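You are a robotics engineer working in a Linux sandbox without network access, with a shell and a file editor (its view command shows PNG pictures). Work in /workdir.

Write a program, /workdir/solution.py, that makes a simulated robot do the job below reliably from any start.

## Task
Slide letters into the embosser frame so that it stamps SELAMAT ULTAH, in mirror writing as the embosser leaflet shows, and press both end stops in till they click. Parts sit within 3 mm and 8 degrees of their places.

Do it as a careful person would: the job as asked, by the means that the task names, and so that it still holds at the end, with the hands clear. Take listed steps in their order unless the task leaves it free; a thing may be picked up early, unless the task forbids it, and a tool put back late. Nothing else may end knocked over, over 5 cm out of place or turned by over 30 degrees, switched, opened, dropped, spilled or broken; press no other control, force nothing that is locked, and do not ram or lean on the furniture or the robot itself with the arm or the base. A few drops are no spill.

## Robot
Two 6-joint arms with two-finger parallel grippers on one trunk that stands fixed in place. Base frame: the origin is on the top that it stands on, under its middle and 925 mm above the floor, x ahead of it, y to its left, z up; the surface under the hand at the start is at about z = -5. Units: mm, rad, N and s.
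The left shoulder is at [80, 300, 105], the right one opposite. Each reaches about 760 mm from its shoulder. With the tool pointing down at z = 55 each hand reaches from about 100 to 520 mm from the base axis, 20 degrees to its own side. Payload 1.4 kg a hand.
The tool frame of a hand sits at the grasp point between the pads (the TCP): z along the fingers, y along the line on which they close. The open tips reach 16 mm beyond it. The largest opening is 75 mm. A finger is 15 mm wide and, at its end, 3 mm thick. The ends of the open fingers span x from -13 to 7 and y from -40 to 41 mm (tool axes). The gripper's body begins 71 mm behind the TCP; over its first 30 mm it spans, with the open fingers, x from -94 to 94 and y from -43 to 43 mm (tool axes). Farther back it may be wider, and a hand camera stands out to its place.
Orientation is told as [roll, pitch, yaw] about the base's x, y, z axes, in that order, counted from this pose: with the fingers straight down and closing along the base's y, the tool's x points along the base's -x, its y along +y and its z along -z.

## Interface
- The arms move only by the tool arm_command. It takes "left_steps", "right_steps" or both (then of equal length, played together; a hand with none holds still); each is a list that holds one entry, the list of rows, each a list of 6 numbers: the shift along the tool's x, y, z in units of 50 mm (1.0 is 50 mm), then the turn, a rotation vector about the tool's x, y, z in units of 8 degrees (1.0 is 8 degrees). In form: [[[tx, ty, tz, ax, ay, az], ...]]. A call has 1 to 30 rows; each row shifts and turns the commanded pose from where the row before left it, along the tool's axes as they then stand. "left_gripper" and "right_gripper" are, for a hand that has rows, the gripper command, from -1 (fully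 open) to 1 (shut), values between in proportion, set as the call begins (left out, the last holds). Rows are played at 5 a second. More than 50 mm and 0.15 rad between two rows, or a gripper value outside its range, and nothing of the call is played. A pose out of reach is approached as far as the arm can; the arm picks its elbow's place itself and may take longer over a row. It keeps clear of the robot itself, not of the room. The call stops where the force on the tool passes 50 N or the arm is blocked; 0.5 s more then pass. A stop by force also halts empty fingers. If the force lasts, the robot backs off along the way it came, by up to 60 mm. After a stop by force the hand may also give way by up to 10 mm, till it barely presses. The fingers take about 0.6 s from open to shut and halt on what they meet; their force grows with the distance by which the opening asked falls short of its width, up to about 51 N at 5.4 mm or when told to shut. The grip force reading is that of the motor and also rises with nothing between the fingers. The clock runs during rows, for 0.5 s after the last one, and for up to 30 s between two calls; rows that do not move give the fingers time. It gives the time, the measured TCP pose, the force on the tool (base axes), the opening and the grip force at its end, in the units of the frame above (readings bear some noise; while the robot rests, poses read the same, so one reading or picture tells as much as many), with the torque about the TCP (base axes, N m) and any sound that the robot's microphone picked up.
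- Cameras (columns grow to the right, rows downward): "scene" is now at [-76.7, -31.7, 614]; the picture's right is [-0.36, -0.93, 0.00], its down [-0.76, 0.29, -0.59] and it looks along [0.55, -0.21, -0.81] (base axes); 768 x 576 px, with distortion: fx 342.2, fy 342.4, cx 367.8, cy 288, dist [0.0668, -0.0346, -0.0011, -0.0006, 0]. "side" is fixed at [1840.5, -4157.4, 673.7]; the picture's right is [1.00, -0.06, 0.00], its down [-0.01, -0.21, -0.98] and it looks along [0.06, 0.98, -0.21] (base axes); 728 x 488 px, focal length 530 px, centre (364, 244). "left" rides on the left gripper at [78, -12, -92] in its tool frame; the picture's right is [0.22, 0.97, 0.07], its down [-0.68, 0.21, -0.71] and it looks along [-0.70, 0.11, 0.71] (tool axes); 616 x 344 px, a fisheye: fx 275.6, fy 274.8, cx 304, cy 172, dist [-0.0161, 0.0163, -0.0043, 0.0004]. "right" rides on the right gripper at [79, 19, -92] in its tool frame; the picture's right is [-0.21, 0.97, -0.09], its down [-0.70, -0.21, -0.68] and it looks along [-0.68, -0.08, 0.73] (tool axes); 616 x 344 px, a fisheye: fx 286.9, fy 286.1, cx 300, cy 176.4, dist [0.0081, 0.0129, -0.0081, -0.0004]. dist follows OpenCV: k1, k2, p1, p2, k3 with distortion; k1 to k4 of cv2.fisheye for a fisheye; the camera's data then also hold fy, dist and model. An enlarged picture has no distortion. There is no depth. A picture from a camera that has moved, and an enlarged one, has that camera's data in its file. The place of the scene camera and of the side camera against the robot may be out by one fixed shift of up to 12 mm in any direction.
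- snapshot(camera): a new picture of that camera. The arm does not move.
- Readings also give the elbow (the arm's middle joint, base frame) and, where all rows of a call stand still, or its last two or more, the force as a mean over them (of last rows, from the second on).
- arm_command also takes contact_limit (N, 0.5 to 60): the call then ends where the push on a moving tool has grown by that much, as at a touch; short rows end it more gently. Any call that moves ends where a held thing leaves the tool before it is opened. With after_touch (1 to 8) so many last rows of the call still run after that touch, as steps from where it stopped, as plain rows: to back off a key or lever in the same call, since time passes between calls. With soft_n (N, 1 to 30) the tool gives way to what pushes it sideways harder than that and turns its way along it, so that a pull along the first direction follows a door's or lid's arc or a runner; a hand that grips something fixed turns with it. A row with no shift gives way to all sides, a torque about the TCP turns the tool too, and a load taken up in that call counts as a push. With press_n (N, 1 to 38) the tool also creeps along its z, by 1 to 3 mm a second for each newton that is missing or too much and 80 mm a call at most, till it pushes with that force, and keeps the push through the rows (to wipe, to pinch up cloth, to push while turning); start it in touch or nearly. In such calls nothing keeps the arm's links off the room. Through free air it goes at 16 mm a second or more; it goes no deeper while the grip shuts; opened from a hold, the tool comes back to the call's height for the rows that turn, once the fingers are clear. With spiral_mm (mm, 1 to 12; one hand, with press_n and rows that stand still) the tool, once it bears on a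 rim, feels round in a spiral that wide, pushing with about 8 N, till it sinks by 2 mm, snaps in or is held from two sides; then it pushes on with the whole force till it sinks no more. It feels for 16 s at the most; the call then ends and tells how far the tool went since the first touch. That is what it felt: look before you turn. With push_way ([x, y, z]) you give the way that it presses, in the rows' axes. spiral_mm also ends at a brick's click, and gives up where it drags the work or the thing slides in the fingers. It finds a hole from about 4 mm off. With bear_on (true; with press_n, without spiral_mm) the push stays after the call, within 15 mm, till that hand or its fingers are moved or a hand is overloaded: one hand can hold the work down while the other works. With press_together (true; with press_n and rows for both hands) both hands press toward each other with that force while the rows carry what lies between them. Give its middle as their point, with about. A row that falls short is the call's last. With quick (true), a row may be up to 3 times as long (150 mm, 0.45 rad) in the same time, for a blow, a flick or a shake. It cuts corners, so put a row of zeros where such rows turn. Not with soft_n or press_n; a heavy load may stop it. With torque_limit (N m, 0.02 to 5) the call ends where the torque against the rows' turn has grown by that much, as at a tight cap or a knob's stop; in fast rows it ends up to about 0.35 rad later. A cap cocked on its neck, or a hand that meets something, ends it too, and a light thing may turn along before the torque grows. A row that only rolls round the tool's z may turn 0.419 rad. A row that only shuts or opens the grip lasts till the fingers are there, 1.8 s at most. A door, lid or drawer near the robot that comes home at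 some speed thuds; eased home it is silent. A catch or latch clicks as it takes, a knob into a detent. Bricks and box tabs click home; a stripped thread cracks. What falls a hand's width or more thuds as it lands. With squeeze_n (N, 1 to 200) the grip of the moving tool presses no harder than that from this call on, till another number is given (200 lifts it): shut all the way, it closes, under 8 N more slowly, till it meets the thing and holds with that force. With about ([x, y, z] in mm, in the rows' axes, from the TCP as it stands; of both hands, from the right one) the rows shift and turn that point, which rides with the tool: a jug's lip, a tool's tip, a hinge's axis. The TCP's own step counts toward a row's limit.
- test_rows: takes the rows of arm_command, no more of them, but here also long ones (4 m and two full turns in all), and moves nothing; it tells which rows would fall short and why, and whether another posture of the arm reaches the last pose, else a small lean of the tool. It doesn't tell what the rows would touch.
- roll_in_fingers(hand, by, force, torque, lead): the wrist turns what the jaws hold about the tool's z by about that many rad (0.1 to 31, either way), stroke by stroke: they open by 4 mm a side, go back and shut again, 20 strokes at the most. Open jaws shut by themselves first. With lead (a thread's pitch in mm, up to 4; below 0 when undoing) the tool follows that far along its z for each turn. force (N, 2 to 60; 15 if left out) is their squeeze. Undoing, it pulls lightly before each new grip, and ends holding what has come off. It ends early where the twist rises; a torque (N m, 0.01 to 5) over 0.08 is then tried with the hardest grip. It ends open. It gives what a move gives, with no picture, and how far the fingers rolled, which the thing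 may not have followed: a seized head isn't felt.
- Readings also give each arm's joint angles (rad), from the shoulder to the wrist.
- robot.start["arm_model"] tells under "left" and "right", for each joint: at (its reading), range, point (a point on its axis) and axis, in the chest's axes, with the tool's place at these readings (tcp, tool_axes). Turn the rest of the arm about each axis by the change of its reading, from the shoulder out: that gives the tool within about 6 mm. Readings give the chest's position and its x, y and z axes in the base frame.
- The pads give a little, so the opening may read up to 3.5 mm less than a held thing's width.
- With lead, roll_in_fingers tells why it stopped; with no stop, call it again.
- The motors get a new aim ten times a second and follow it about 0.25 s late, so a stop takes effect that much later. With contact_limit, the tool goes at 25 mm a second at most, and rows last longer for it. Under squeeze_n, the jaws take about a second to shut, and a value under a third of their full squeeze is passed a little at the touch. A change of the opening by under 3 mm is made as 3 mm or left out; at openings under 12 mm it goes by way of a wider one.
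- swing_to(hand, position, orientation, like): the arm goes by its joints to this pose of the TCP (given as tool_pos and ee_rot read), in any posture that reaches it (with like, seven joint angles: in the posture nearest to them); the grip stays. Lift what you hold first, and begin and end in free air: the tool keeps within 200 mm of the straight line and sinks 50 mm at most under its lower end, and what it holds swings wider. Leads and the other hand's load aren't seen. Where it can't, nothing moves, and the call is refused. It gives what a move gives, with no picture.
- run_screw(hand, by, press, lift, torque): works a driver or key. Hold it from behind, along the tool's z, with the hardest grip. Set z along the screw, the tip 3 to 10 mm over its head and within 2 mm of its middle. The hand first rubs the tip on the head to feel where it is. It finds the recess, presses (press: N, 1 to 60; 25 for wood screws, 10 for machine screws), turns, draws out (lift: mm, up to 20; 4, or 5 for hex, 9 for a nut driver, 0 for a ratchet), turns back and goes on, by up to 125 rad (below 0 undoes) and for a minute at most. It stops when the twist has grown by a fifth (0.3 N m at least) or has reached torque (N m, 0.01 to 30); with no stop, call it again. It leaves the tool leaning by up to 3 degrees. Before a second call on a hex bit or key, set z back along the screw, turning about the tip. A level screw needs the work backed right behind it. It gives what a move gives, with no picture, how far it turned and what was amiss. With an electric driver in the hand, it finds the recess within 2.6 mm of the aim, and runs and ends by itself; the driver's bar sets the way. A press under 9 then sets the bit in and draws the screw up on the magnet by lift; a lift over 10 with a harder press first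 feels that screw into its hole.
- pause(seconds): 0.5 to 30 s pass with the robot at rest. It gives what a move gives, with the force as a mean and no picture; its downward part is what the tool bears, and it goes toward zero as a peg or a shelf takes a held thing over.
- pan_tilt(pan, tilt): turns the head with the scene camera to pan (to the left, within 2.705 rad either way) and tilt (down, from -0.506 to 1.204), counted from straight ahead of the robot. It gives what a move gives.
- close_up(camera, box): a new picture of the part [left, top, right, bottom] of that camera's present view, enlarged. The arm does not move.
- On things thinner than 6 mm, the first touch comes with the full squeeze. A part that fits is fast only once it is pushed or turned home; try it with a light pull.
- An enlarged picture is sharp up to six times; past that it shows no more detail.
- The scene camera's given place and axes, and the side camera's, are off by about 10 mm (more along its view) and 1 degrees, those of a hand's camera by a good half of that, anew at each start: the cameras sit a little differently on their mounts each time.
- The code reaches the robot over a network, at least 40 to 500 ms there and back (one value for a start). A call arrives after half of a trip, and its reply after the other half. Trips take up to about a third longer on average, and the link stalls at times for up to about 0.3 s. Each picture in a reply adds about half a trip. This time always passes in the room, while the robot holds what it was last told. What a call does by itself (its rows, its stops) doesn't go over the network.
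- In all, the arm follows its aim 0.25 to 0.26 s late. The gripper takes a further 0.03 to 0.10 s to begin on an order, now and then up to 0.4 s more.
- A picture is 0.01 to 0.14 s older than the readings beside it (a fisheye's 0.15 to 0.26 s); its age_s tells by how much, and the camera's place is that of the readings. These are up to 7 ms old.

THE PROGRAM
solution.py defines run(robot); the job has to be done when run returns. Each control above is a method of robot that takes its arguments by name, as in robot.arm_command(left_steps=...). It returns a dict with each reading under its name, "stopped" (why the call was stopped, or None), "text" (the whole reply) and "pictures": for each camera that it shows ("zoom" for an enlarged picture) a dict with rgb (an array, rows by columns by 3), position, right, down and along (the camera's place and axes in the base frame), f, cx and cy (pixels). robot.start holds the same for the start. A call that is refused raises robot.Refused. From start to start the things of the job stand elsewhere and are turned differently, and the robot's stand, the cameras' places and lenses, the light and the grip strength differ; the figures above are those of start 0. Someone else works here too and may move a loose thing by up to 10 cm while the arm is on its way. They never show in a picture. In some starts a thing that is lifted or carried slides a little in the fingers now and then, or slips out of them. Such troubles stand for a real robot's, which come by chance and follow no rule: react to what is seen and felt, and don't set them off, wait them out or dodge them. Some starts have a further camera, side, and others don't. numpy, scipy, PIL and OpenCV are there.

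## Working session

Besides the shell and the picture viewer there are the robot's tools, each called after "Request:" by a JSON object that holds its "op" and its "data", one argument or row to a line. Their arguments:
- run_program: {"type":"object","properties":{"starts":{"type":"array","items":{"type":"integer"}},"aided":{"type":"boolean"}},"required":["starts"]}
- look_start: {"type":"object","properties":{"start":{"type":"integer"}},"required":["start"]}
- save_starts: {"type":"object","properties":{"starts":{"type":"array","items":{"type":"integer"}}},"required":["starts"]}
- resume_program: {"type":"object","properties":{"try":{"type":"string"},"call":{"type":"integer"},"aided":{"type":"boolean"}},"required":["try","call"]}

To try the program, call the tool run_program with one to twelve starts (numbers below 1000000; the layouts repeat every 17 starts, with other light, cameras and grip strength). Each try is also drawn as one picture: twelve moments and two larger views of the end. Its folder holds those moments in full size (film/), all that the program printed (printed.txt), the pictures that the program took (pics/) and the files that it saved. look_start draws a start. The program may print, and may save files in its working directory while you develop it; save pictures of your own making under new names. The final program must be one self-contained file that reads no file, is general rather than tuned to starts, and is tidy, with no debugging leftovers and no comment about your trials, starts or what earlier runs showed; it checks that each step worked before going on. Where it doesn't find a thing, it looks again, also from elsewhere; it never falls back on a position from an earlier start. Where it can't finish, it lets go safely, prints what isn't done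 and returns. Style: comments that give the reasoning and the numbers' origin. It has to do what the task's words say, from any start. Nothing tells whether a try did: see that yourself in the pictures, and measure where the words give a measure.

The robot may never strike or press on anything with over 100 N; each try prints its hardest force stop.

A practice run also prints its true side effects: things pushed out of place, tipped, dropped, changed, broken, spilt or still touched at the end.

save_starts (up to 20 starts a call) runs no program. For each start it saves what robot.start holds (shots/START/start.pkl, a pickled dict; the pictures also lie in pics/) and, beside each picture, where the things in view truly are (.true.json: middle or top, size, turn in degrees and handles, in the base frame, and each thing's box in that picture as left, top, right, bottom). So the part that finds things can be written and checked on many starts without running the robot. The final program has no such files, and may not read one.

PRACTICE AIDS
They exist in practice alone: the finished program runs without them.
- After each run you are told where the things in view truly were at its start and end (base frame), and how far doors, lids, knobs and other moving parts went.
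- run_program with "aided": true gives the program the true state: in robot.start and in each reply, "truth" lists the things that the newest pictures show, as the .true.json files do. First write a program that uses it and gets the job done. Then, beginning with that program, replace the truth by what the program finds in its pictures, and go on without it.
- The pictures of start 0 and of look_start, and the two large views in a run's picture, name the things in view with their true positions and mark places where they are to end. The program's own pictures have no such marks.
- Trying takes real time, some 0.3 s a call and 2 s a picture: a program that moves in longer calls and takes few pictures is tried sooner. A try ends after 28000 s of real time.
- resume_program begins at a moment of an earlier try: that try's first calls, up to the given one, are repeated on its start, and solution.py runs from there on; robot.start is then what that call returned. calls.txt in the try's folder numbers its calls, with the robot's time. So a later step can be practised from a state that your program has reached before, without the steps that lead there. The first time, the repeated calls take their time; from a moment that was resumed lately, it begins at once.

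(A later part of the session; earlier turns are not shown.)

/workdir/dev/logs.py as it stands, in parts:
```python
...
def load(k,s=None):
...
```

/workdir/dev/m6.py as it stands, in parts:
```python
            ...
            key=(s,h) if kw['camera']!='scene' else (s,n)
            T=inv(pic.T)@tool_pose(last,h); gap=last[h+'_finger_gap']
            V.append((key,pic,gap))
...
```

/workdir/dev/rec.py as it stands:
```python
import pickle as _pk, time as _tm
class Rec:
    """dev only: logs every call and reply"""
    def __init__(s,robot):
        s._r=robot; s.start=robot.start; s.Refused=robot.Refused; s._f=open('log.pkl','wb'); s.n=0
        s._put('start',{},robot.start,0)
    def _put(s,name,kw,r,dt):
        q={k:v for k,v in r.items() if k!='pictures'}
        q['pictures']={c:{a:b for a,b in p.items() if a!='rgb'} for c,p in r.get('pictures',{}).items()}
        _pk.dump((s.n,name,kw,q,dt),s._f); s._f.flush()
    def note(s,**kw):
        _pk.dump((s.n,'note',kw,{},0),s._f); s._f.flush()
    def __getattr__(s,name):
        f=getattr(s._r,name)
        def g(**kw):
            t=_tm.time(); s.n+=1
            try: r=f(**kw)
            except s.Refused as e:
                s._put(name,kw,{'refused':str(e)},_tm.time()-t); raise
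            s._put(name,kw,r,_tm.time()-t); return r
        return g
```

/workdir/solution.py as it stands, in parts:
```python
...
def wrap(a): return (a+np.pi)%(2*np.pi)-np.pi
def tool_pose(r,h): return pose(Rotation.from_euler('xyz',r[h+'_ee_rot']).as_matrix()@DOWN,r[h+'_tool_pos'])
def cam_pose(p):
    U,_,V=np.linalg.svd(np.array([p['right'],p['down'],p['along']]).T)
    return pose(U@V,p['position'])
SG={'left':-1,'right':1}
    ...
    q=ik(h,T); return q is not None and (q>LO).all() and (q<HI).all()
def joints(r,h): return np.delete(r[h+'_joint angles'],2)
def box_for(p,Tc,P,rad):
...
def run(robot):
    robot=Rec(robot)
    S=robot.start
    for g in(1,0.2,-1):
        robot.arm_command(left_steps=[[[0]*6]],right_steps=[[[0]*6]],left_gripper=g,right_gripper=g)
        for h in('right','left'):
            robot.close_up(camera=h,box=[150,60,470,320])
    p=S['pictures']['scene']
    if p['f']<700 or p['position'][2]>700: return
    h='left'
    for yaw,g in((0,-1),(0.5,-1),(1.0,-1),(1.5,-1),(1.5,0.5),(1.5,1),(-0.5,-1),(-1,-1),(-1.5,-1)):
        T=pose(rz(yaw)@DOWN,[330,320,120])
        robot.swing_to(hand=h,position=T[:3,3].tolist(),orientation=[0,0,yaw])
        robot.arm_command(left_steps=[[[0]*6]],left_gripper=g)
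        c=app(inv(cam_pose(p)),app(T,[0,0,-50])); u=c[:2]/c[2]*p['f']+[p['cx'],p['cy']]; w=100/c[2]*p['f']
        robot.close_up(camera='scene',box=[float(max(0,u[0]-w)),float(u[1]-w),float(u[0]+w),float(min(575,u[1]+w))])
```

View /workdir/view/a.png

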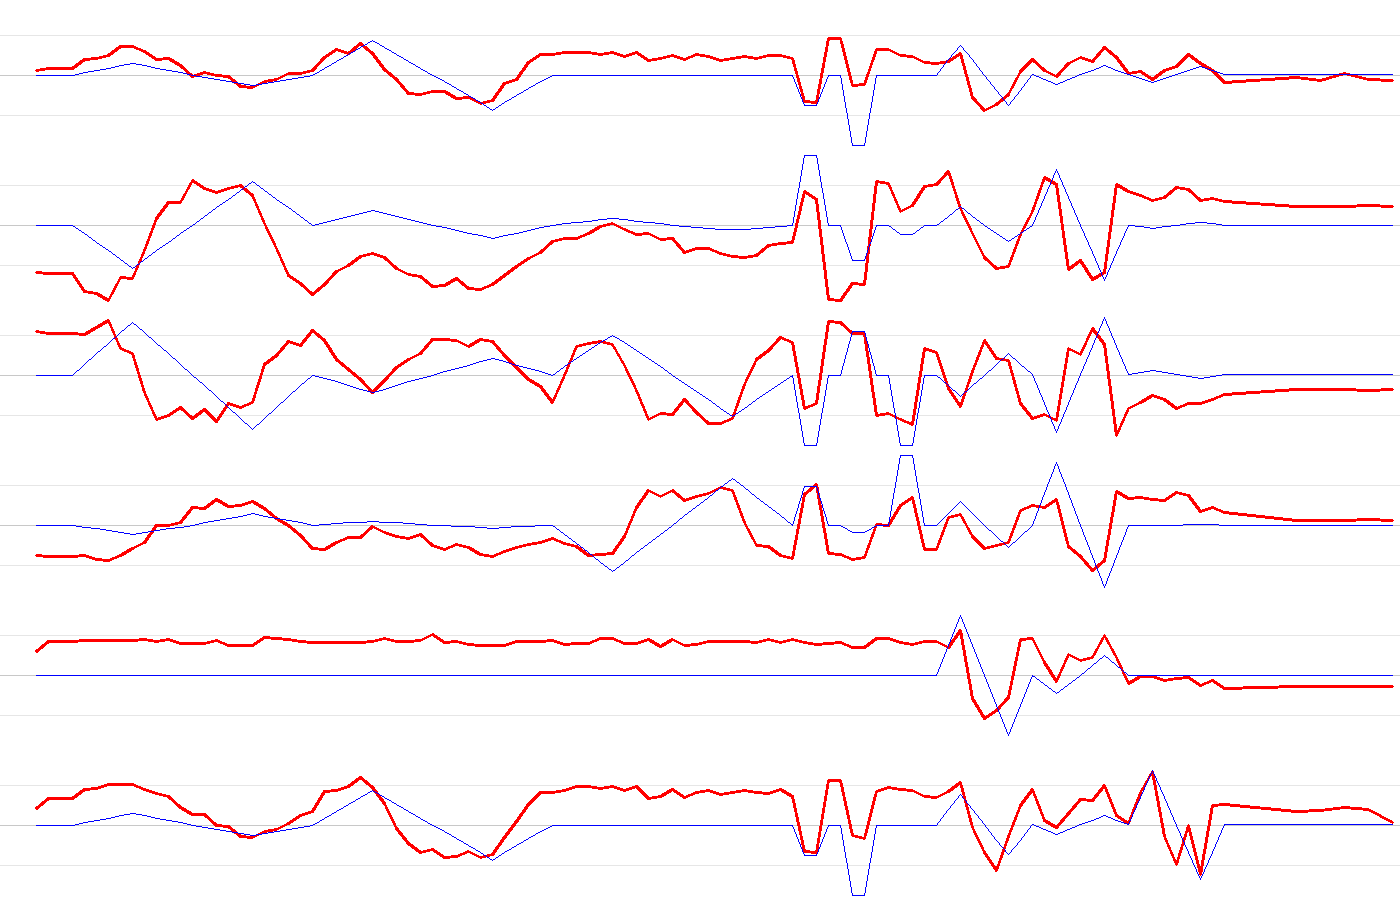

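```bash
mkdir -p /workdir/dev/src; cd /workdir/dev; mv m[1-6].py old/; cat > src/p0_head.py <<'E'
"""Sets SELAMAT ULTAH in the embosser frame and presses both end stops in.

The leaflet says "drop in at the left, slide to the right": S E L A M A T and an end stop in
the far channel, then U L T A H and an end stop in the near one. The letters are mirrored, so
the first of a word ends at the right, and their heads point away from the robot.

The arms are read some degrees and up to a centimetre wrong, while a part has half a
millimetre of play in its pocket, and the scene camera may hang metres away. So all is done
with the hand cameras: they are calibrated on their own fingers and on the board, and every
grasp and insertion is steered by what one picture shows of fingers, part and frame together.

Lengths are in mm and angles in rad. A pose is a 4 x 4 matrix, or a stack of them.
"""
import itertools

import cv2
import numpy as np
from scipy.spatial import ConvexHull
from scipy.spatial.transform import Rotation
E
cat > src/p1_geometry.py <<'E'


# ---------------------------------------------------------------------------------------------
# Poses
# ---------------------------------------------------------------------------------------------

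DEG = np.pi / 180
X, Y, Z = 0, 1, 2


def shift(x=0.0, y=0.0, z=0.0):
    offset = np.stack(np.broadcast_arrays(x, y, z), -1)
    pose = np.tile(np.eye(4), offset.shape[:-1] + (1, 1))
    pose[..., :3, 3] = offset
    return pose


def turn(axis, angle):
    pose = np.tile(np.eye(4), np.shape(angle) + (1, 1))
    i, j = (axis + 1) % 3, (axis + 2) % 3
    pose[..., i, i] = pose[..., j, j] = np.cos(angle)
    pose[..., j, i] = np.sin(angle)
    pose[..., i, j] = -np.sin(angle)
    return pose


def inv(pose):
    return np.linalg.inv(pose)


def place_of(pose):
    return pose[..., :3, 3]


def apply(pose, points):
    """Points (n x 3, or a single one) carried by a pose, or by each pose of a stack."""
    points = np.asarray(points, float)
    turned = points @ np.swapaxes(pose[..., :3, :3], -1, -2)
    return turned + (pose[..., None, :3, 3] if pose.ndim > 2 and points.ndim > 1 else place_of(pose))


def from_step(step):
    """The pose for a step of six numbers: a shift, then a rotation vector."""
    pose = shift(*step[:3])
    pose[:3, :3] = Rotation.from_rotvec(step[3:]).as_matrix()
    return pose


def to_step(pose):
    return np.r_[place_of(pose), Rotation.from_matrix(pose[:3, :3]).as_rotvec()]


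def yaw_of(pose):
    return np.arctan2(pose[..., Y, X], pose[..., X, X])


def length(vectors):
    return np.linalg.norm(vectors, axis=-1)


def unit(vectors):
    return vectors / np.maximum(length(vectors), 1e-9)[..., None]


def grid(*axes):
    """All combinations of the given values, as one flat array for each axis."""
    return [values.ravel() for values in np.meshgrid(*axes, indexing="ij")]


FINGERS_DOWN = turn(Y, np.pi)


# ---------------------------------------------------------------------------------------------
# Shapes
#
# The sizes are the set's nominal ones, measured in close-ups. A real set is larger or smaller
# by one factor across and another in height; both are measured when the job begins.
# ---------------------------------------------------------------------------------------------

ROWS = ("SELAMAT", "ULTAH")     # far channel, near channel
STOP = "stop"
BLANK = "tile"                  # a tile whose letter hasn't been seen
SAME_HALF_TURNED = ("S", "H", STOP)

# A part's axes: x along the channel, y toward the letter's head, z up from the middle of its foot.
TILE_BODY = np.array([20.0, 19.0, 19.0])
TILE_FOOT = np.array([20.0, 26.0, 2.8])     # runs under the channel's lips
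FOOT_CHAMFER = 1.7
LETTER_SIZE = np.array([11.3, 13.7])        # between the middles of the outer strokes
STROKE_RADIUS = 1.1
LETTER_TOP = 22.0
STOP_BODY = np.array([22.4, 26.0, 18.5])

# The strokes as they read unmirrored, in a unit square. F and K are spare tiles of the set,
# listed so that they aren't taken for an E or an A.
STROKES = {
    "S": [[(1, .85), (.75, 1), (.25, 1), (0, .82), (0, .65), (.25, .53), (.75, .47), (1, .35),
           (1, .18), (.75, 0), (.25, 0), (0, .15)]],
    "E": [[(1, 1), (0, 1), (0, 0), (1, 0)], [(0, .5), (.8, .5)]],
    "L": [[(0, 1), (0, 0), (1, 0)]],
    "A": [[(0, 0), (.5, 1), (1, 0)], [(.18, .35), (.82, .35)]],
    "M": [[(0, 0), (0, 1), (.5, .35), (1, 1), (1, 0)]],
    "T": [[(0, 1), (1, 1)], [(.5, 1), (.5, 0)]],
    "U": [[(0, 1), (0, .2), (.25, 0), (.75, 0), (1, .2), (1, 1)]],
    "H": [[(0, 0), (0, 1)], [(1, 0), (1, 1)], [(0, .5), (1, .5)]],
    "F": [[(1, 1), (0, 1), (0, 0)], [(0, .5), (.8, .5)]],
    "K": [[(0, 0), (0, 1)], [(1, 1), (0, .45)], [(.3, .6), (1, 0)]],
}

# The frame's axes are those of the parts in it, from the middle of its underside.
FRAME_TOP = 20.0
CHANNEL_DEPTH = 7.0
ROW_Y = (23.0, -23.0)
ROW_START = (-80.75, -60.55)    # the pocket's left wall
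ROW_END = (84.1, 64.1)          # the channel's closed end
POCKET = np.array([23.4, 27.0])
SLOT_WIDTH = 20.2               # between the lips
RAIL_HALF = np.array([92.0, 19.0])
HOLDER_HALF = np.array([110.0, 60.0])       # the frame with the blocks that hold its corners

# The board, in the frame's axes. A white line runs round it.
BOARD_Y = 30.0
BOARD_HALF = np.array([380.0, 165.0])
BORDER_HALF = np.array([369.0, 154.0])
BOARD_THICKNESS = 13.0

# Sections through a finger in tool axes: z, x of the back and front edge, y of the inner and
# outer face counted from half the opening.
FINGER = ((16.0, -4.9, 6.7, -0.4, 2.3), (-11.9, -29.3, 7.7, 0.45, 6.7), (-55.0, -67.3, 8.6, 3.0, 24.0))

# Materials, numbered by how bright they are in a picture's red channel.
DARK, BACKGROUND, TEAL, WHITE = -1, 0, 0.25, 1


def prism(corners, low, high):
    return np.array([(x, y, z) for x, y in corners for z in (low, high)], float)


def rectangle(half_x, half_y):
    """Its corners, anticlockwise."""
    return np.array([(-half_x, -half_y), (half_x, -half_y), (half_x, half_y), (-half_x, half_y)])


def sample_lines(lines, spacing):
    """Points spread along straight lines, and the lines' direction at each."""
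    points, directions = [], []
    for a, b in lines:
        count = max(1, int(length(b - a) / spacing))
        points += [a + (b - a) * (k + 0.5) / count for k in range(count)]
        directions += [unit(b - a)] * count
    return np.array(points), np.array(directions)


class Solid:
    """A union of convex pieces, each given as a material and its corners."""

    def __init__(self, pieces, spacing=1.2, creases=True):
        self.pieces, self.creases, self.planes = pieces, creases, []
        self.corners = np.vstack([corners for _, corners in pieces])
        lines = []
        for _, corners in pieces:
            planes = ConvexHull(corners).equations
            planes = planes[np.unique(planes.round(4) + 0.0, axis=0, return_index=True)[1]]
            on_plane = np.abs(corners @ planes[:, :3].T + planes[:, 3]) < 1e-3
            # Lines under 1.6 mm only stand for the round ends of strokes.
            lines += [(corners[i], corners[j]) for i, j in itertools.combinations(range(len(corners)), 2)
                      if (on_plane[i] & on_plane[j]).sum() >= 2 and length(corners[i] - corners[j]) > 1.6]
            self.planes.append(planes)
        self.points, self.directions = sample_lines(lines, spacing)

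    def _cast(self, eye, rays):
        """For each ray the distance, material and normal of what it meets first."""
        distance = np.full(len(rays), np.inf)
        material = np.full(len(rays), BACKGROUND, float)
        normal = np.zeros((len(rays), 3))
        for planes, (piece_material, _) in zip(self.planes, self.pieces):
            slope = rays @ planes[:, :3].T
            slope[np.abs(slope) < 1e-12] = 1e-12
            crossing = -(planes[:, :3] @ eye + planes[:, 3]) / slope
            entries = np.where(slope < 0, crossing, -np.inf)
            entry = entries.max(1)
            hit = (entry < np.where(slope > 0, crossing, np.inf).min(1)) & (entry > 0) & (entry < distance)
            distance[hit], material[hit] = entry[hit], piece_material
            normal[hit] = planes[entries.argmax(1)[hit], :3]
        return distance, material, normal

    def edges(self, eye):
        """The edge points seen from eye: place, direction, a way across, and whether that way is
        the brighter side (1), the darker (-1) or may be either (0)."""
        rays = self.points - eye
        distance = length(rays)
        across = np.cross(unit(rays), self.directions)
        broadside = length(across) > 0.25
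        across = unit(across)
        # A ray just to each side of a point tells whether it is hidden, and what the edge parts.
        (far_a, a, normal_a), (far_b, b, normal_b) = (
            self._cast(eye, unit(rays + side * across)) for side in (0.05, -0.05))
        crease = ((normal_a * normal_b).sum(1) < 0.5) & (a != DARK) & self.creases
        seen = (np.abs(np.minimum(far_a, far_b) - distance) < 0.4) & ((a != b) | crease) & broadside
        brighter = np.where(np.abs(a - b) > 1.5, np.sign(a - b), 0)
        return self.points[seen], self.directions[seen], across[seen], brighter[seen]


class Outline:
    """Level closed loops with the brighter side on their left."""

    def __init__(self, loops, spacing):
        lines = [line for loop in loops for line in zip(loop, np.roll(loop, -1, 0))]
        self.points, self.directions = sample_lines(lines, spacing)

    def edges(self, _eye):
        return self.points, self.directions, np.cross([0, 0, 1], self.directions), np.ones(len(self.points))


def letter_lines(letter):
    return [(np.array(line) - 0.5) * LETTER_SIZE * [-1, 1] for line in STROKES.get(letter, [])]


def body_of(kind):
    return STOP_BODY if kind == STOP else TILE_BODY


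def part_solid(kind, scale):
    body = body_of(kind)
    if kind == STOP:
        return Solid([(TEAL, prism(rectangle(*body[:2] / 2), 0, body[Z]) * scale)])
    half_x, half_y = TILE_FOOT[:2] / 2
    foot = np.vstack([rectangle(half_x, half_y - FOOT_CHAMFER), rectangle(half_x - FOOT_CHAMFER, half_y)])
    pieces = [(WHITE, prism(rectangle(*body[:2] / 2), TILE_FOOT[Z], body[Z])),
              (WHITE, prism(foot, 0, TILE_FOOT[Z]))]
    for line in letter_lines(kind):
        for a, b in zip(line, line[1:]):
            along = unit(b - a) * STROKE_RADIUS
            across = np.array([-along[1], along[0]])
            stroke = [end + out * beyond * along + side * across for end, out in ((a, -1), (b, 1))
                      for beyond, side in ((0, 1), (0, -1), (0.9, 0.5), (0.9, -0.5))]
            pieces.append((DARK, prism(stroke, body[Z], LETTER_TOP)))
    return Solid([(material, corners * scale) for material, corners in pieces])


def fingers_solid(gap):
    pieces = []
    for side in (-1, 1):
        sections = [[(x, side * (gap / 2 + y), z) for x in (back, front) for y in (inner, outer)]
                    for z, back, front, inner, outer in FINGER]
        pieces += [(DARK, np.array(low + high)) for low, high in zip(sections, sections[1:])]
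    return Solid(pieces, creases=False)


def frame_outline(scale):
    """The edges of the frame's bright top: round each rail, and round its pocket and slot."""
    loops = []
    for y, start, end in zip(ROW_Y, ROW_START, ROW_END):
        lips = start + POCKET[X]
        # The lips begin with a step of 1.4 mm and a lead-in of 2.9 mm.
        side = np.array([(start, POCKET[Y] / 2), (lips, POCKET[Y] / 2), (lips, POCKET[Y] / 2 - 1.4),
                         (lips + 2.9, SLOT_WIDTH / 2), (end, SLOT_WIDTH / 2)])
        loops += [loop + [0, y] for loop in (rectangle(*RAIL_HALF), np.vstack([side, side[::-1] * [1, -1]]))]
    return Outline([np.c_[loop, np.full(len(loop), FRAME_TOP)] * scale for loop in loops], 2.0)


def border_outline(scale):
    return Outline([np.c_[rectangle(*BORDER_HALF) + [0, BOARD_Y], np.zeros(4)] * scale], 4.0)
E
cat > src/p2_picture.py <<'E'


# ---------------------------------------------------------------------------------------------
# Pictures, and fitting shapes to their edges
# ---------------------------------------------------------------------------------------------

class Picture:
    """An enlarged, and so undistorted, picture of a hand camera."""

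    def __init__(self, data, arm):
        self.rgb = cv2.GaussianBlur(np.asarray(data["rgb"], np.float32), (0, 0), 0.7)
        self.focal, self.centre = data["f"], np.array([data["cx"], data["cy"]])
        self.size = np.array(self.rgb.shape[1::-1])
        self.arm, self.joints, self.gap = arm, arm.joints, arm.gap
        self.correction = np.zeros(6)       # what the board shows of the camera's pose beyond the readings

    @property
    def tool(self):
        return self.arm.true_pose(self.joints) @ from_step(self.correction)

    @property
    def camera(self):
        return self.tool @ self.arm.mount

    def pixels(self, points):
        """Where points given in the camera's axes appear."""
        return points[..., :2] / np.maximum(points[..., 2:], 1.0) * self.focal + self.centre

    def rays(self, pixels):
        return np.concatenate([(pixels - self.centre) / self.focal, np.ones_like(pixels[..., :1])], -1)

    def on_level(self, pixels, height):
        """Where the rays through these pixels meet a level plane."""
        camera = self.camera
        rays = self.rays(np.asarray(pixels, float)) @ camera[:3, :3].T
        return place_of(camera) + rays * (height - camera[Z, 3]) / np.minimum(rays[..., 2:], -1e-3)

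    def inside(self, pixels, margin=2):
        return ((pixels >= margin) & (pixels < self.size - 1 - margin)).all(-1)

    def cover(self, things, margin):
        """A mask of what the (solid, pose in the camera's axes) pairs hide, wider by margin pixels."""
        mask = np.zeros(self.rgb.shape[:2], np.uint8)
        for solid, pose in things:
            for _, corners in solid.pieces:
                points = apply(pose, corners)
                if points[:, Z].min() > 5:
                    hull = cv2.convexHull(self.pixels(points).round().astype(np.int32))
                    cv2.fillConvexPoly(mask, hull, 1)
                    cv2.polylines(mask, [hull], True, 1, 1 + 2 * int(margin))
        return mask

    def behind_hand(self):
        """A mask of the fingers, wider by 1 mm at their tips, and of the gripper's body."""
        tool = inv(self.arm.mount)
        mask = self.cover([(fingers_solid(self.gap), tool)], 1 + self.focal / 130)
        columns, rows = np.meshgrid(np.arange(self.size[0]), np.arange(self.size[1]))
        rays = self.rays(np.dstack([columns, rows]).astype(float)) @ tool[:3, :3]
        # From the camera, the body hides all that is more than 72 degrees off the tool's z.
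        mask[-rays[..., X] > 3 * rays[..., Z]] = 1
        return mask


def read(image, pixels):
    """An image's values between its pixels."""
    pixels = np.atleast_2d(pixels).astype(np.float32)
    table = pixels if pixels.ndim == 3 else pixels[:, None]
    values = cv2.remap(image, table[..., 0], table[..., 1], cv2.INTER_LINEAR, borderMode=cv2.BORDER_REPLICATE)
    return values if pixels.ndim == 3 else values[:, 0]


class Edges:
    """The edge points of a shape at a pose (in the camera's axes) that a picture should show."""

    def __init__(self, picture, shape, pose, hidden=None):
        points, directions, across, brighter = shape.edges(place_of(inv(pose)))
        pixels = picture.pixels(apply(pose, points))
        seen = picture.inside(pixels) & (apply(pose, points)[:, Z] > 20)
        if hidden is not None and seen.any():
            seen &= read(hidden, pixels) == 0
        self.picture, self.points, self.pixels, self.brighter = picture, points[seen], pixels[seen], brighter[seen]
        along, across = (picture.pixels(apply(pose, self.points + 0.1 * way[seen])) - self.pixels
                         for way in (directions, across))
        self.along = unit(along)
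        self.normals = self.along[:, ::-1] * [-1, 1]
        self.normals *= np.sign((across * self.normals).sum(1))[:, None]
        self.found, self.weights = self.pixels, np.zeros(len(self.points))

    def search(self, reach, ridge=None):
        """Looks across each edge, up to reach pixels off, for the strongest step of colour or,
        with a ridge image, for its crest."""
        if not len(self.points):
            return self
        step = float(np.clip(reach / 12, 0.5, 1.0))
        offsets = np.arange(-int(reach / step) - 2, int(reach / step) + 3) * step
        line = self.pixels[:, None] + offsets[:, None] * self.normals[:, None]
        image = self.picture.rgb if ridge is None else ridge
        values = np.mean([read(image, line + side * self.along[:, None]) for side in (-1.5, 0, 1.5)], 0)
        if ridge is None:
            slope = (values[:, 2:] - values[:, :-2]) / (2 * step)
            strength = length(slope) * (slope[..., 0] * self.brighter[:, None] >= 0)
        else:
            strength = values[:, 1:-1]
        before, here, after = strength[:, :-2], strength[:, 1:-1], strength[:, 2:]
        peaks = here * (here > before) * (here >= after)
        best = np.arange(len(peaks)), (peaks * np.exp(-(offsets[2:-2] / reach) ** 2)).argmax(1)
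        between = 0.5 * (before - after) / np.minimum(before - 2 * here + after, -1e-6)
        offset = offsets[2:-2][best[1]] + step * np.clip(between[best], -0.5, 0.5)
        self.found = self.pixels + offset[:, None] * self.normals
        # Grain makes slopes of 1 or 2 grey levels a pixel; from 8 on an edge is sure.
        self.weights = np.minimum(peaks[best] / 8, 1)
        return self

    def misses(self, pose):
        """How far across its edge each point was found from where this pose puts it, in pixels."""
        return ((self.found - self.picture.pixels(apply(pose, self.points))) * self.normals).sum(1)

    def slopes(self, pose_for, count):
        """How the points move across their edges with each of count numbers that set the pose."""
        now = self.misses(pose_for(np.zeros(count)))
        return np.stack([(now - self.misses(pose_for(1e-4 * way))) / 1e-4 for way in np.eye(count)], 1)

    def share(self, pose, within):
        """The share of the points that were found within so many pixels of where the pose puts them."""
        hits = (np.abs(self.misses(pose)) < within) & (self.weights > 0.25)
        return hits.mean() if len(hits) >= 20 else 0.0


def robust(misses, width):
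    """Weights that fade for points that have caught a wrong edge."""
    return 1 / (1 + (misses / width) ** 2) ** 2


def fit(picture, shape, pose, hidden, doubt, reach):
    """Moves a shape from a guessed pose (camera's axes) onto the picture's edges.

    doubt is how wrong the guess may be along and about the shape's own axes; further numbers
    also free the shape's size across and its height. reach is how far off, in mm, its edges are
    looked for at first. Returns the pose and the share of the edge points that agree with it.
    """
    doubt = np.asarray(doubt, float)
    per_mm = picture.focal / max(pose[Z, 3], 60.0)
    guess, total = pose, np.zeros(len(doubt))

    def pose_for(change):
        values = np.r_[total + change, 0, 0]
        return guess @ from_step(values[:6]) @ np.diag(1 + np.r_[values[[6, 6, 7]], 0])

    last = max(1.5, 0.4 * per_mm)
    for width in np.r_[np.geomspace(max(reach * per_mm, last), last, 5), last]:
        edges = Edges(picture, shape, pose, hidden).search(width)
        if len(edges.points) < 20:
            return pose, 0.0
        misses, slopes = edges.misses(pose), edges.slopes(pose_for, len(doubt))
        change = np.zeros(len(doubt))
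        for narrowing in (1, 2, 3, 3):
            # Neighbouring points err together, so each counts as if it were off by the search's width.
            weights = edges.weights * robust(misses - slopes @ change, width / narrowing) * (2 / width) ** 2
            change = np.linalg.solve(slopes.T @ (slopes * weights[:, None]) + np.diag(doubt ** -2),
                                     slopes.T @ (weights * misses) - total / doubt ** 2)
        pose = pose_for(change)
        total += change
    return pose, edges.share(pose, 0.6 * last)
E
cat > src/p3_arm.py <<'E'


# ---------------------------------------------------------------------------------------------
# The arms
# ---------------------------------------------------------------------------------------------

# Link sizes from the robot's arm_model. Joints are counted here as: heading of the arm's plane,
# shoulder, elbow, wrist pitch, wrist swing out of that plane, roll; alike for both arms.
SHOULDER_OUT, SHOULDER_Z = 20.0, 105.0
UPPER_ARM, FOREARM, FOREARM_CRANK, WRIST_LINK = 264.0, 252.2, 0.2404, 74.1
WRIST_TO_TCP = np.array([44.0, 0.0, 166.2])
# Its ranges, less the 5 degrees that the robot keeps from their ends and 2 more for the
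# friction allowance. The elbow also stays 0.25 rad short of straight.
JOINT_LOW = np.array([-1.9, -1.41, 0.49, -1.41, -1.41, -1.94])
JOINT_HIGH = np.array([1.9, 1.94, 2.93, 1.425, 1.41, 1.94])
# A joint comes to rest about this far short of its command, from either side.
DEAD_BAND = np.array([0.0045, 0.012, 0.0105, 0.008, 0.008, 0.008])
FULL_GAP = 75.0
ROW_SHIFT, ROW_TURN, MAX_ROWS = 50.0, 8 * DEG, 30       # arm_command's units and limit


class Trouble(Exception):
    """A step didn't come out as it should."""


class Arm:
    """One arm with its gripper and camera. Poses are true ones, as far as they are calibrated."""

    def __init__(self, robot, name):
        self.robot, self.name = robot, name
        start = robot.start
        self.base = np.r_[start["arm_model"][name]["point"][0][:2], SHOULDER_Z]
        self.errors = np.zeros(12)      # of the six joints' zeros, the base's place, and three joints' sag
        self.dead_band = DEAD_BAND.copy()
        self.lens = start["pictures"][name]
        self._take(start)
        camera = shift(*self.lens["position"])
        axes = np.array([self.lens[key] for key in ("right", "down", "along")]).T
        camera[:3, :3] = Rotation.from_matrix(axes).as_matrix()
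        self.mount = inv(self.read_pose(self.joints)) @ camera
        self.command, self.command_known = self.joints, False

    def _take(self, reply):
        pose = shift(*reply[self.name + "_tool_pos"])
        pose[:3, :3] = Rotation.from_euler("xyz", reply[self.name + "_ee_rot"]).as_matrix()
        self.joints = self._solve(pose @ FINGERS_DOWN)
        self.gap, self.reply = reply[self.name + "_finger_gap"], reply

    # Kinematics

    def read_pose(self, joints):
        """The tool's pose as the robot reckons it."""
        heading, shoulder, elbow, pitch, swing, roll = np.moveaxis(joints, -1, 0)
        return (shift(*self.base) @ turn(Z, heading) @ shift(SHOULDER_OUT) @ turn(Y, shoulder)
                @ shift(z=UPPER_ARM) @ turn(Y, elbow - FOREARM_CRANK) @ shift(z=FOREARM)
                @ turn(Y, pitch + FOREARM_CRANK) @ shift(z=WRIST_LINK) @ turn(X, swing) @ turn(Z, roll)
                @ shift(*WRIST_TO_TCP))

    def _solve(self, pose):
        """The inverse of read_pose, with the elbow up. Out of reach, the elbow comes out straight."""
        x, y, z = np.moveaxis(apply(pose, -WRIST_TO_TCP) - self.base, -1, 0)
        heading = np.arctan2(y, x)
        axes = turn(Z, -heading) @ pose
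        swing = -np.arcsin(np.clip(axes[..., Y, Z], -1, 1))
        lean = np.arctan2(axes[..., X, Z], axes[..., Z, Z]) % (2 * np.pi)
        out = np.hypot(x, y) - SHOULDER_OUT - WRIST_LINK * np.sin(lean)
        up = z - WRIST_LINK * np.cos(lean)
        bend = np.arccos(np.clip((out ** 2 + up ** 2 - UPPER_ARM ** 2 - FOREARM ** 2)
                                 / (2 * UPPER_ARM * FOREARM), -1, 1))
        shoulder = np.arctan2(out, up) - np.arctan2(FOREARM * np.sin(bend), UPPER_ARM + FOREARM * np.cos(bend))
        elbow = bend + FOREARM_CRANK
        roll = yaw_of(turn(X, -swing) @ turn(Y, -lean) @ axes)
        return np.stack([heading, shoulder, elbow, lean - shoulder - elbow, swing, roll], -1)

    def _bent(self, joints, errors):
        """How far the joints truly stand from their readings. Shoulder, elbow and wrist sag with
        the lever of what they carry, here in metres."""
        _, shoulder, elbow, pitch, _, _ = np.moveaxis(joints, -1, 0)
        hand = 0.13 * np.sin(shoulder + elbow + pitch)
        forearm = FOREARM / 1000 * (np.sin(shoulder + elbow - FOREARM_CRANK) - 1)
        upper_arm = UPPER_ARM / 1000 * np.sin(shoulder)
        bent = np.zeros_like(joints) + errors[:6]
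        bent[..., 1:4] += errors[9:] * np.stack([upper_arm + forearm + hand, forearm + hand, hand], -1)
        return bent

    def true_pose(self, joints, errors=None):
        errors = self.errors if errors is None else errors
        return shift(*errors[6:9]) @ self.read_pose(joints + self._bent(joints, errors))

    def joints_for(self, pose):
        true = self._solve(shift(*-self.errors[6:9]) @ pose)
        joints = true - self._bent(true - self._bent(true, self.errors), self.errors)
        joints[..., 2] = np.where(true[..., 2] < JOINT_LOW[2], np.minimum(true, joints)[..., 2], joints[..., 2])
        return joints

    def leeway(self, pose):
        """How far the joint nearest to its end is from it at this pose; below 0 it is out of reach."""
        joints = self.joints_for(pose)
        return np.minimum(joints - JOINT_LOW, JOINT_HIGH - joints).min(-1)

    @property
    def tool(self):
        return self.true_pose(self.joints)

    # Motion

    def _play(self, commands, **options):
        """Commands these joint values, one a row. Raises Trouble if the robot doesn't follow."""
        poses = self.read_pose(np.array([self.command, *commands]))
        units = np.repeat([ROW_SHIFT, ROW_TURN], 3)
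        rows = []
        for before, after in zip(poses, poses[1:]):
            for left in range(int(length((to_step(inv(before) @ after) / units).reshape(2, 3)).max()) + 1, 0, -1):
                step = to_step(inv(before) @ after) / left
                rows.append((step / units).tolist())
                before = before @ from_step(step)
        for first in range(0, len(rows), MAX_ROWS):
            self._take(self.robot.arm_command(**{self.name + "_steps": [rows[first:first + MAX_ROWS]]}, **options))
            if self.reply["stopped"] or "out of reach" in self.reply["text"]:
                self.command, self.command_known = self.joints, False
                raise Trouble(f"the {self.name} arm stopped: {self.reply['stopped'] or 'out of reach'}")
        self.command = commands[-1]

    def follow(self, path, rest=2):
        """Takes the joints through a path, each commanded ahead by its dead band so that it
        arrives. Rows of rest let it settle, as a picture is up to 0.26 s old."""
        moves = np.diff([self.joints, *path], axis=0)
        ahead = np.clip(moves / 0.001, -1, 1)
        commands = list(np.array(path) + ahead * self.dead_band)
        self._play(commands + commands[-1:] * rest)
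        return (path[-1] - self.joints) * ahead[-1] * (np.abs(moves[-1]) > 0.004)

    def move(self, pose, speed=100.0, rest=2):
        """Moves the tool in a straight line, at speed mm/s."""
        step = to_step(inv(self.tool) @ pose)
        count = int(max(length(step[:3]) / (speed / 5), length(step[3:]) / ROW_TURN)) + 1
        return self.follow([self.joints_for(self.tool @ from_step(step * (k + 1) / count)) for k in range(count)], rest)

    def learn_friction(self, shortfall):
        """Adapts the dead bands to how far a move through free air fell short."""
        self.dead_band = np.clip(self.dead_band + 0.15 * np.clip(shortfall, -0.006, 0.006),
                                 0.3 * DEAD_BAND, 2.5 * DEAD_BAND)

    def find_command(self):
        """Rows count from the commanded pose, which no reading tells at the start or after a stop.
        A swing to where the tool already is sets it."""
        if not self.command_known:
            joints = self.joints
            self._take(self.robot.swing_to(
                hand=self.name, position=self.reply[self.name + "_tool_pos"],
                orientation=self.reply[self.name + "_ee_rot"], like=self.reply[self.name + "_joint angles"]))
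            self.command, self.command_known = joints, True

    def set_gap(self, gap, **options):
        self._play([self.command], **{self.name + "_gripper": float(np.clip(1 - 2 * gap / FULL_GAP, -1, 1))},
                   **options)

    # The camera

    def look(self, point, spread):
        """A picture of about spread rad to each side of a point given in tool axes."""
        ray = unit(apply(inv(self.mount), point))
        middle = unit(ray[:2]) * np.arccos(ray[Z]) * self.lens["f"] + [self.lens["cx"], self.lens["cy"]]
        size = np.array(self.lens["rgb"].shape[1::-1])
        # The enlargement is square whatever the box, so a low box will do, also at the view's rim.
        half = np.array([spread * self.lens["f"], 8])
        middle = np.clip(middle, half, size - half)
        reply = self.robot.close_up(camera=self.name, box=np.r_[middle - half, middle + half].round(1).tolist())
        return Picture(reply["pictures"]["zoom"], self)

    def look_around(self):
        """A wide picture of what lies under the camera and the fingers."""
        return self.look(place_of(self.mount) + [-25, 0, 100], 0.72)

    def calibrate_mount(self):
        """The camera sits up to a centimetre from its given place; its view of the fingers tells where."""
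        picture = self.look([0, 0, -10], 0.6)
        fingers, given = fingers_solid(self.gap), inv(self.mount)
        # Toward their roots the fingers differ from the model.
        low = fingers.points[:, Z] > -48
        fingers.points, fingers.directions = fingers.points[low], fingers.directions[low]
        doubt = [8, 8, 8, 0.004, 0.004, 0.004]
        tries = [fit(picture, fingers, shift(x, y) @ given, None, doubt, 6.0)
                 for x, y in itertools.product((-6, 0, 6), repeat=2)]
        pose, share = max(tries, key=lambda found: found[1])
        if share > 0.5:
            self.mount = inv(pose)
        return share > 0.5
E
cat > build.py <<'E'
import glob,sys
src=''.join(open(f).read() for f in sorted(glob.glob('/workdir/dev/src/p*.py')))
open('/workdir/dev/lib.py','w').write(src)
if len(sys.argv)>1 and sys.argv[1]!='final':
    src+='\n'+open('/workdir/dev/rec.py').read()+''.join(open('/workdir/dev/'+f).read() for f in sys.argv[1:])
if len(sys.argv)>1: open('/workdir/solution.py','w').write(src)
compile(src,'s','exec')
E
cat > x_survey.py <<'E'
def run(robot):
    robot=Rec(robot)
    for name,sg in(('right',1),('left',-1)):
        a=Arm(robot,name); a.find_command(); m=a.mount.copy(); print(a.calibrate_mount(),to_step(inv(m)@a.mount).round(3))
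        a.look_around(); robot.note(survey=name,joints=a.joints,gap=a.gap,cmd=a.command)
        a.set_gap(0)
        P=[(280,295,130,0,0),(300,250,130,-40,0),(380,200,110,30,10),(340,200,125,90,0),(300,150,130,120,0),(350,50,120,70,15),(300,50,100,90,20),(250,50,130,40,0),(380,80,110,0,10),(300,100,125,-50,0),(430,150,100,20,25),(230,300,130,0,0)]
        for x,y,z,yaw,tilt in P:
            q=a.joints_for(shift(x,-sg*y,z)@turn(Z,sg*yaw*DEG)@FINGERS_DOWN@turn(Y,-tilt*DEG))
            q=np.clip(q,JOINT_LOW,JOINT_HIGH)
            n=int(np.abs(q-a.joints).max()/0.11)+1
            try: print((1000*a.follow(list(np.linspace(a.joints,q,n+1)[1:]))).round(0))
            except Trouble as e: print(e); a.find_command()
            a.look_around(); robot.note(survey=name,joints=a.joints,gap=a.gap,cmd=a.command)
E
python3 build.py x_survey.py; python3 - <<'E'
from lib import *
import pickle
class R: start=pickle.load(open('../shots/0/start.pkl','rb'))
a=Arm(R,'right'); print(a.joints,a.tool.round(2),a.mount.round(2))
sg=1
P=[(280,295,130,0,0),(300,250,130,-40,0),(380,200,110,30,10),(340,200,125,90,0),(300,150,130,120,0),(350,50,120,70,15),(300,50,100,90,20),(250,50,130,40,0),(380,80,110,0,10),(300,100,125,-50,0),(430,150,100,20,25),(230,300,130,0,0)]
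for x,y,z,yaw,tilt in P:
    T=shift(x,-sg*y,z)@turn(Z,sg*yaw*DEG)@FINGERS_DOWN@turn(Y,-tilt*DEG); print(a.joints_for(T).round(2),a.leeway(T).round(2))
E
```

```text
[ 0.0112813   0.43607245  1.28711987  1.42128054 -0.00903905  0.01328178] [[-1.000e+00  0.000e+00 -0.000e+00  3.980e+02]
 [ 0.000e+00  1.000e+00  1.000e-02 -2.941e+02]
 [ 0.000e+00  1.000e-02 -1.000e+00  1.263e+02]
 [ 0.000e+00  0.000e+00  0.000e+00  1.000e+00]] [[-2.100e-01 -7.000e-01 -6.800e-01  7.971e+01]
 [ 9.700e-01 -2.100e-01 -9.000e-02  2.027e+01]
 [-8.000e-02 -6.800e-01  7.300e-01 -9.168e+01]
 [ 0.000e+00  0.000e+00  0.000e+00  1.000e+00]]
[ 0.02 -0.03  1.84  1.34  0.    0.02] 0.09
[0.08 0.01 1.8  1.34 0.   0.78] 0.09
[ 0.31  0.25  1.59  1.13 -0.04 -0.21] 0.29
[ 0.48  0.16  1.65  1.33 -0.   -1.1 ] 0.1
[ 0.71  0.06  1.74  1.34 -0.   -1.38] 0.09
[ 0.71  0.36  1.4   1.15 -0.13 -0.5 ] 0.28
[ 0.77  0.18  1.72  0.99 -0.25 -0.77] 0.43
[0.89 0.33 1.42 1.39 0.   0.2 ] 0.03
[0.58 0.46 1.3  1.24 0.1  0.57] 0.19
[0.55 0.17 1.65 1.33 0.   1.43] 0.1
[0.39 0.25 1.65 0.8  0.02 0.04] 0.63
[ 0.   -0.22  2.    1.36 -0.    0.  ] 0.06
```

```bash
cd /workdir; ls; ls dev dev/src runs; nproc; free -g
```

```text
dev
pics
runs
shots
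solution.py
start0
view
dev:
base0.py
build.py
fit0.py
lib.py
logs.py
m1.pkl
m4.pkl
mod0.py
mont.py
old
ov.py
rec.py
src
x_survey.py

dev/src:
p0_head.py
p1_geometry.py
p2_picture.py
p3_arm.py

runs:
002_start0
003_start0
004_start0
004_start13
004_start19
005_start11
005_start23
2
               total        used        free      shared  buff/cache   available
Mem:               3           0           3           0           0           3
Swap:              0           0           0
```

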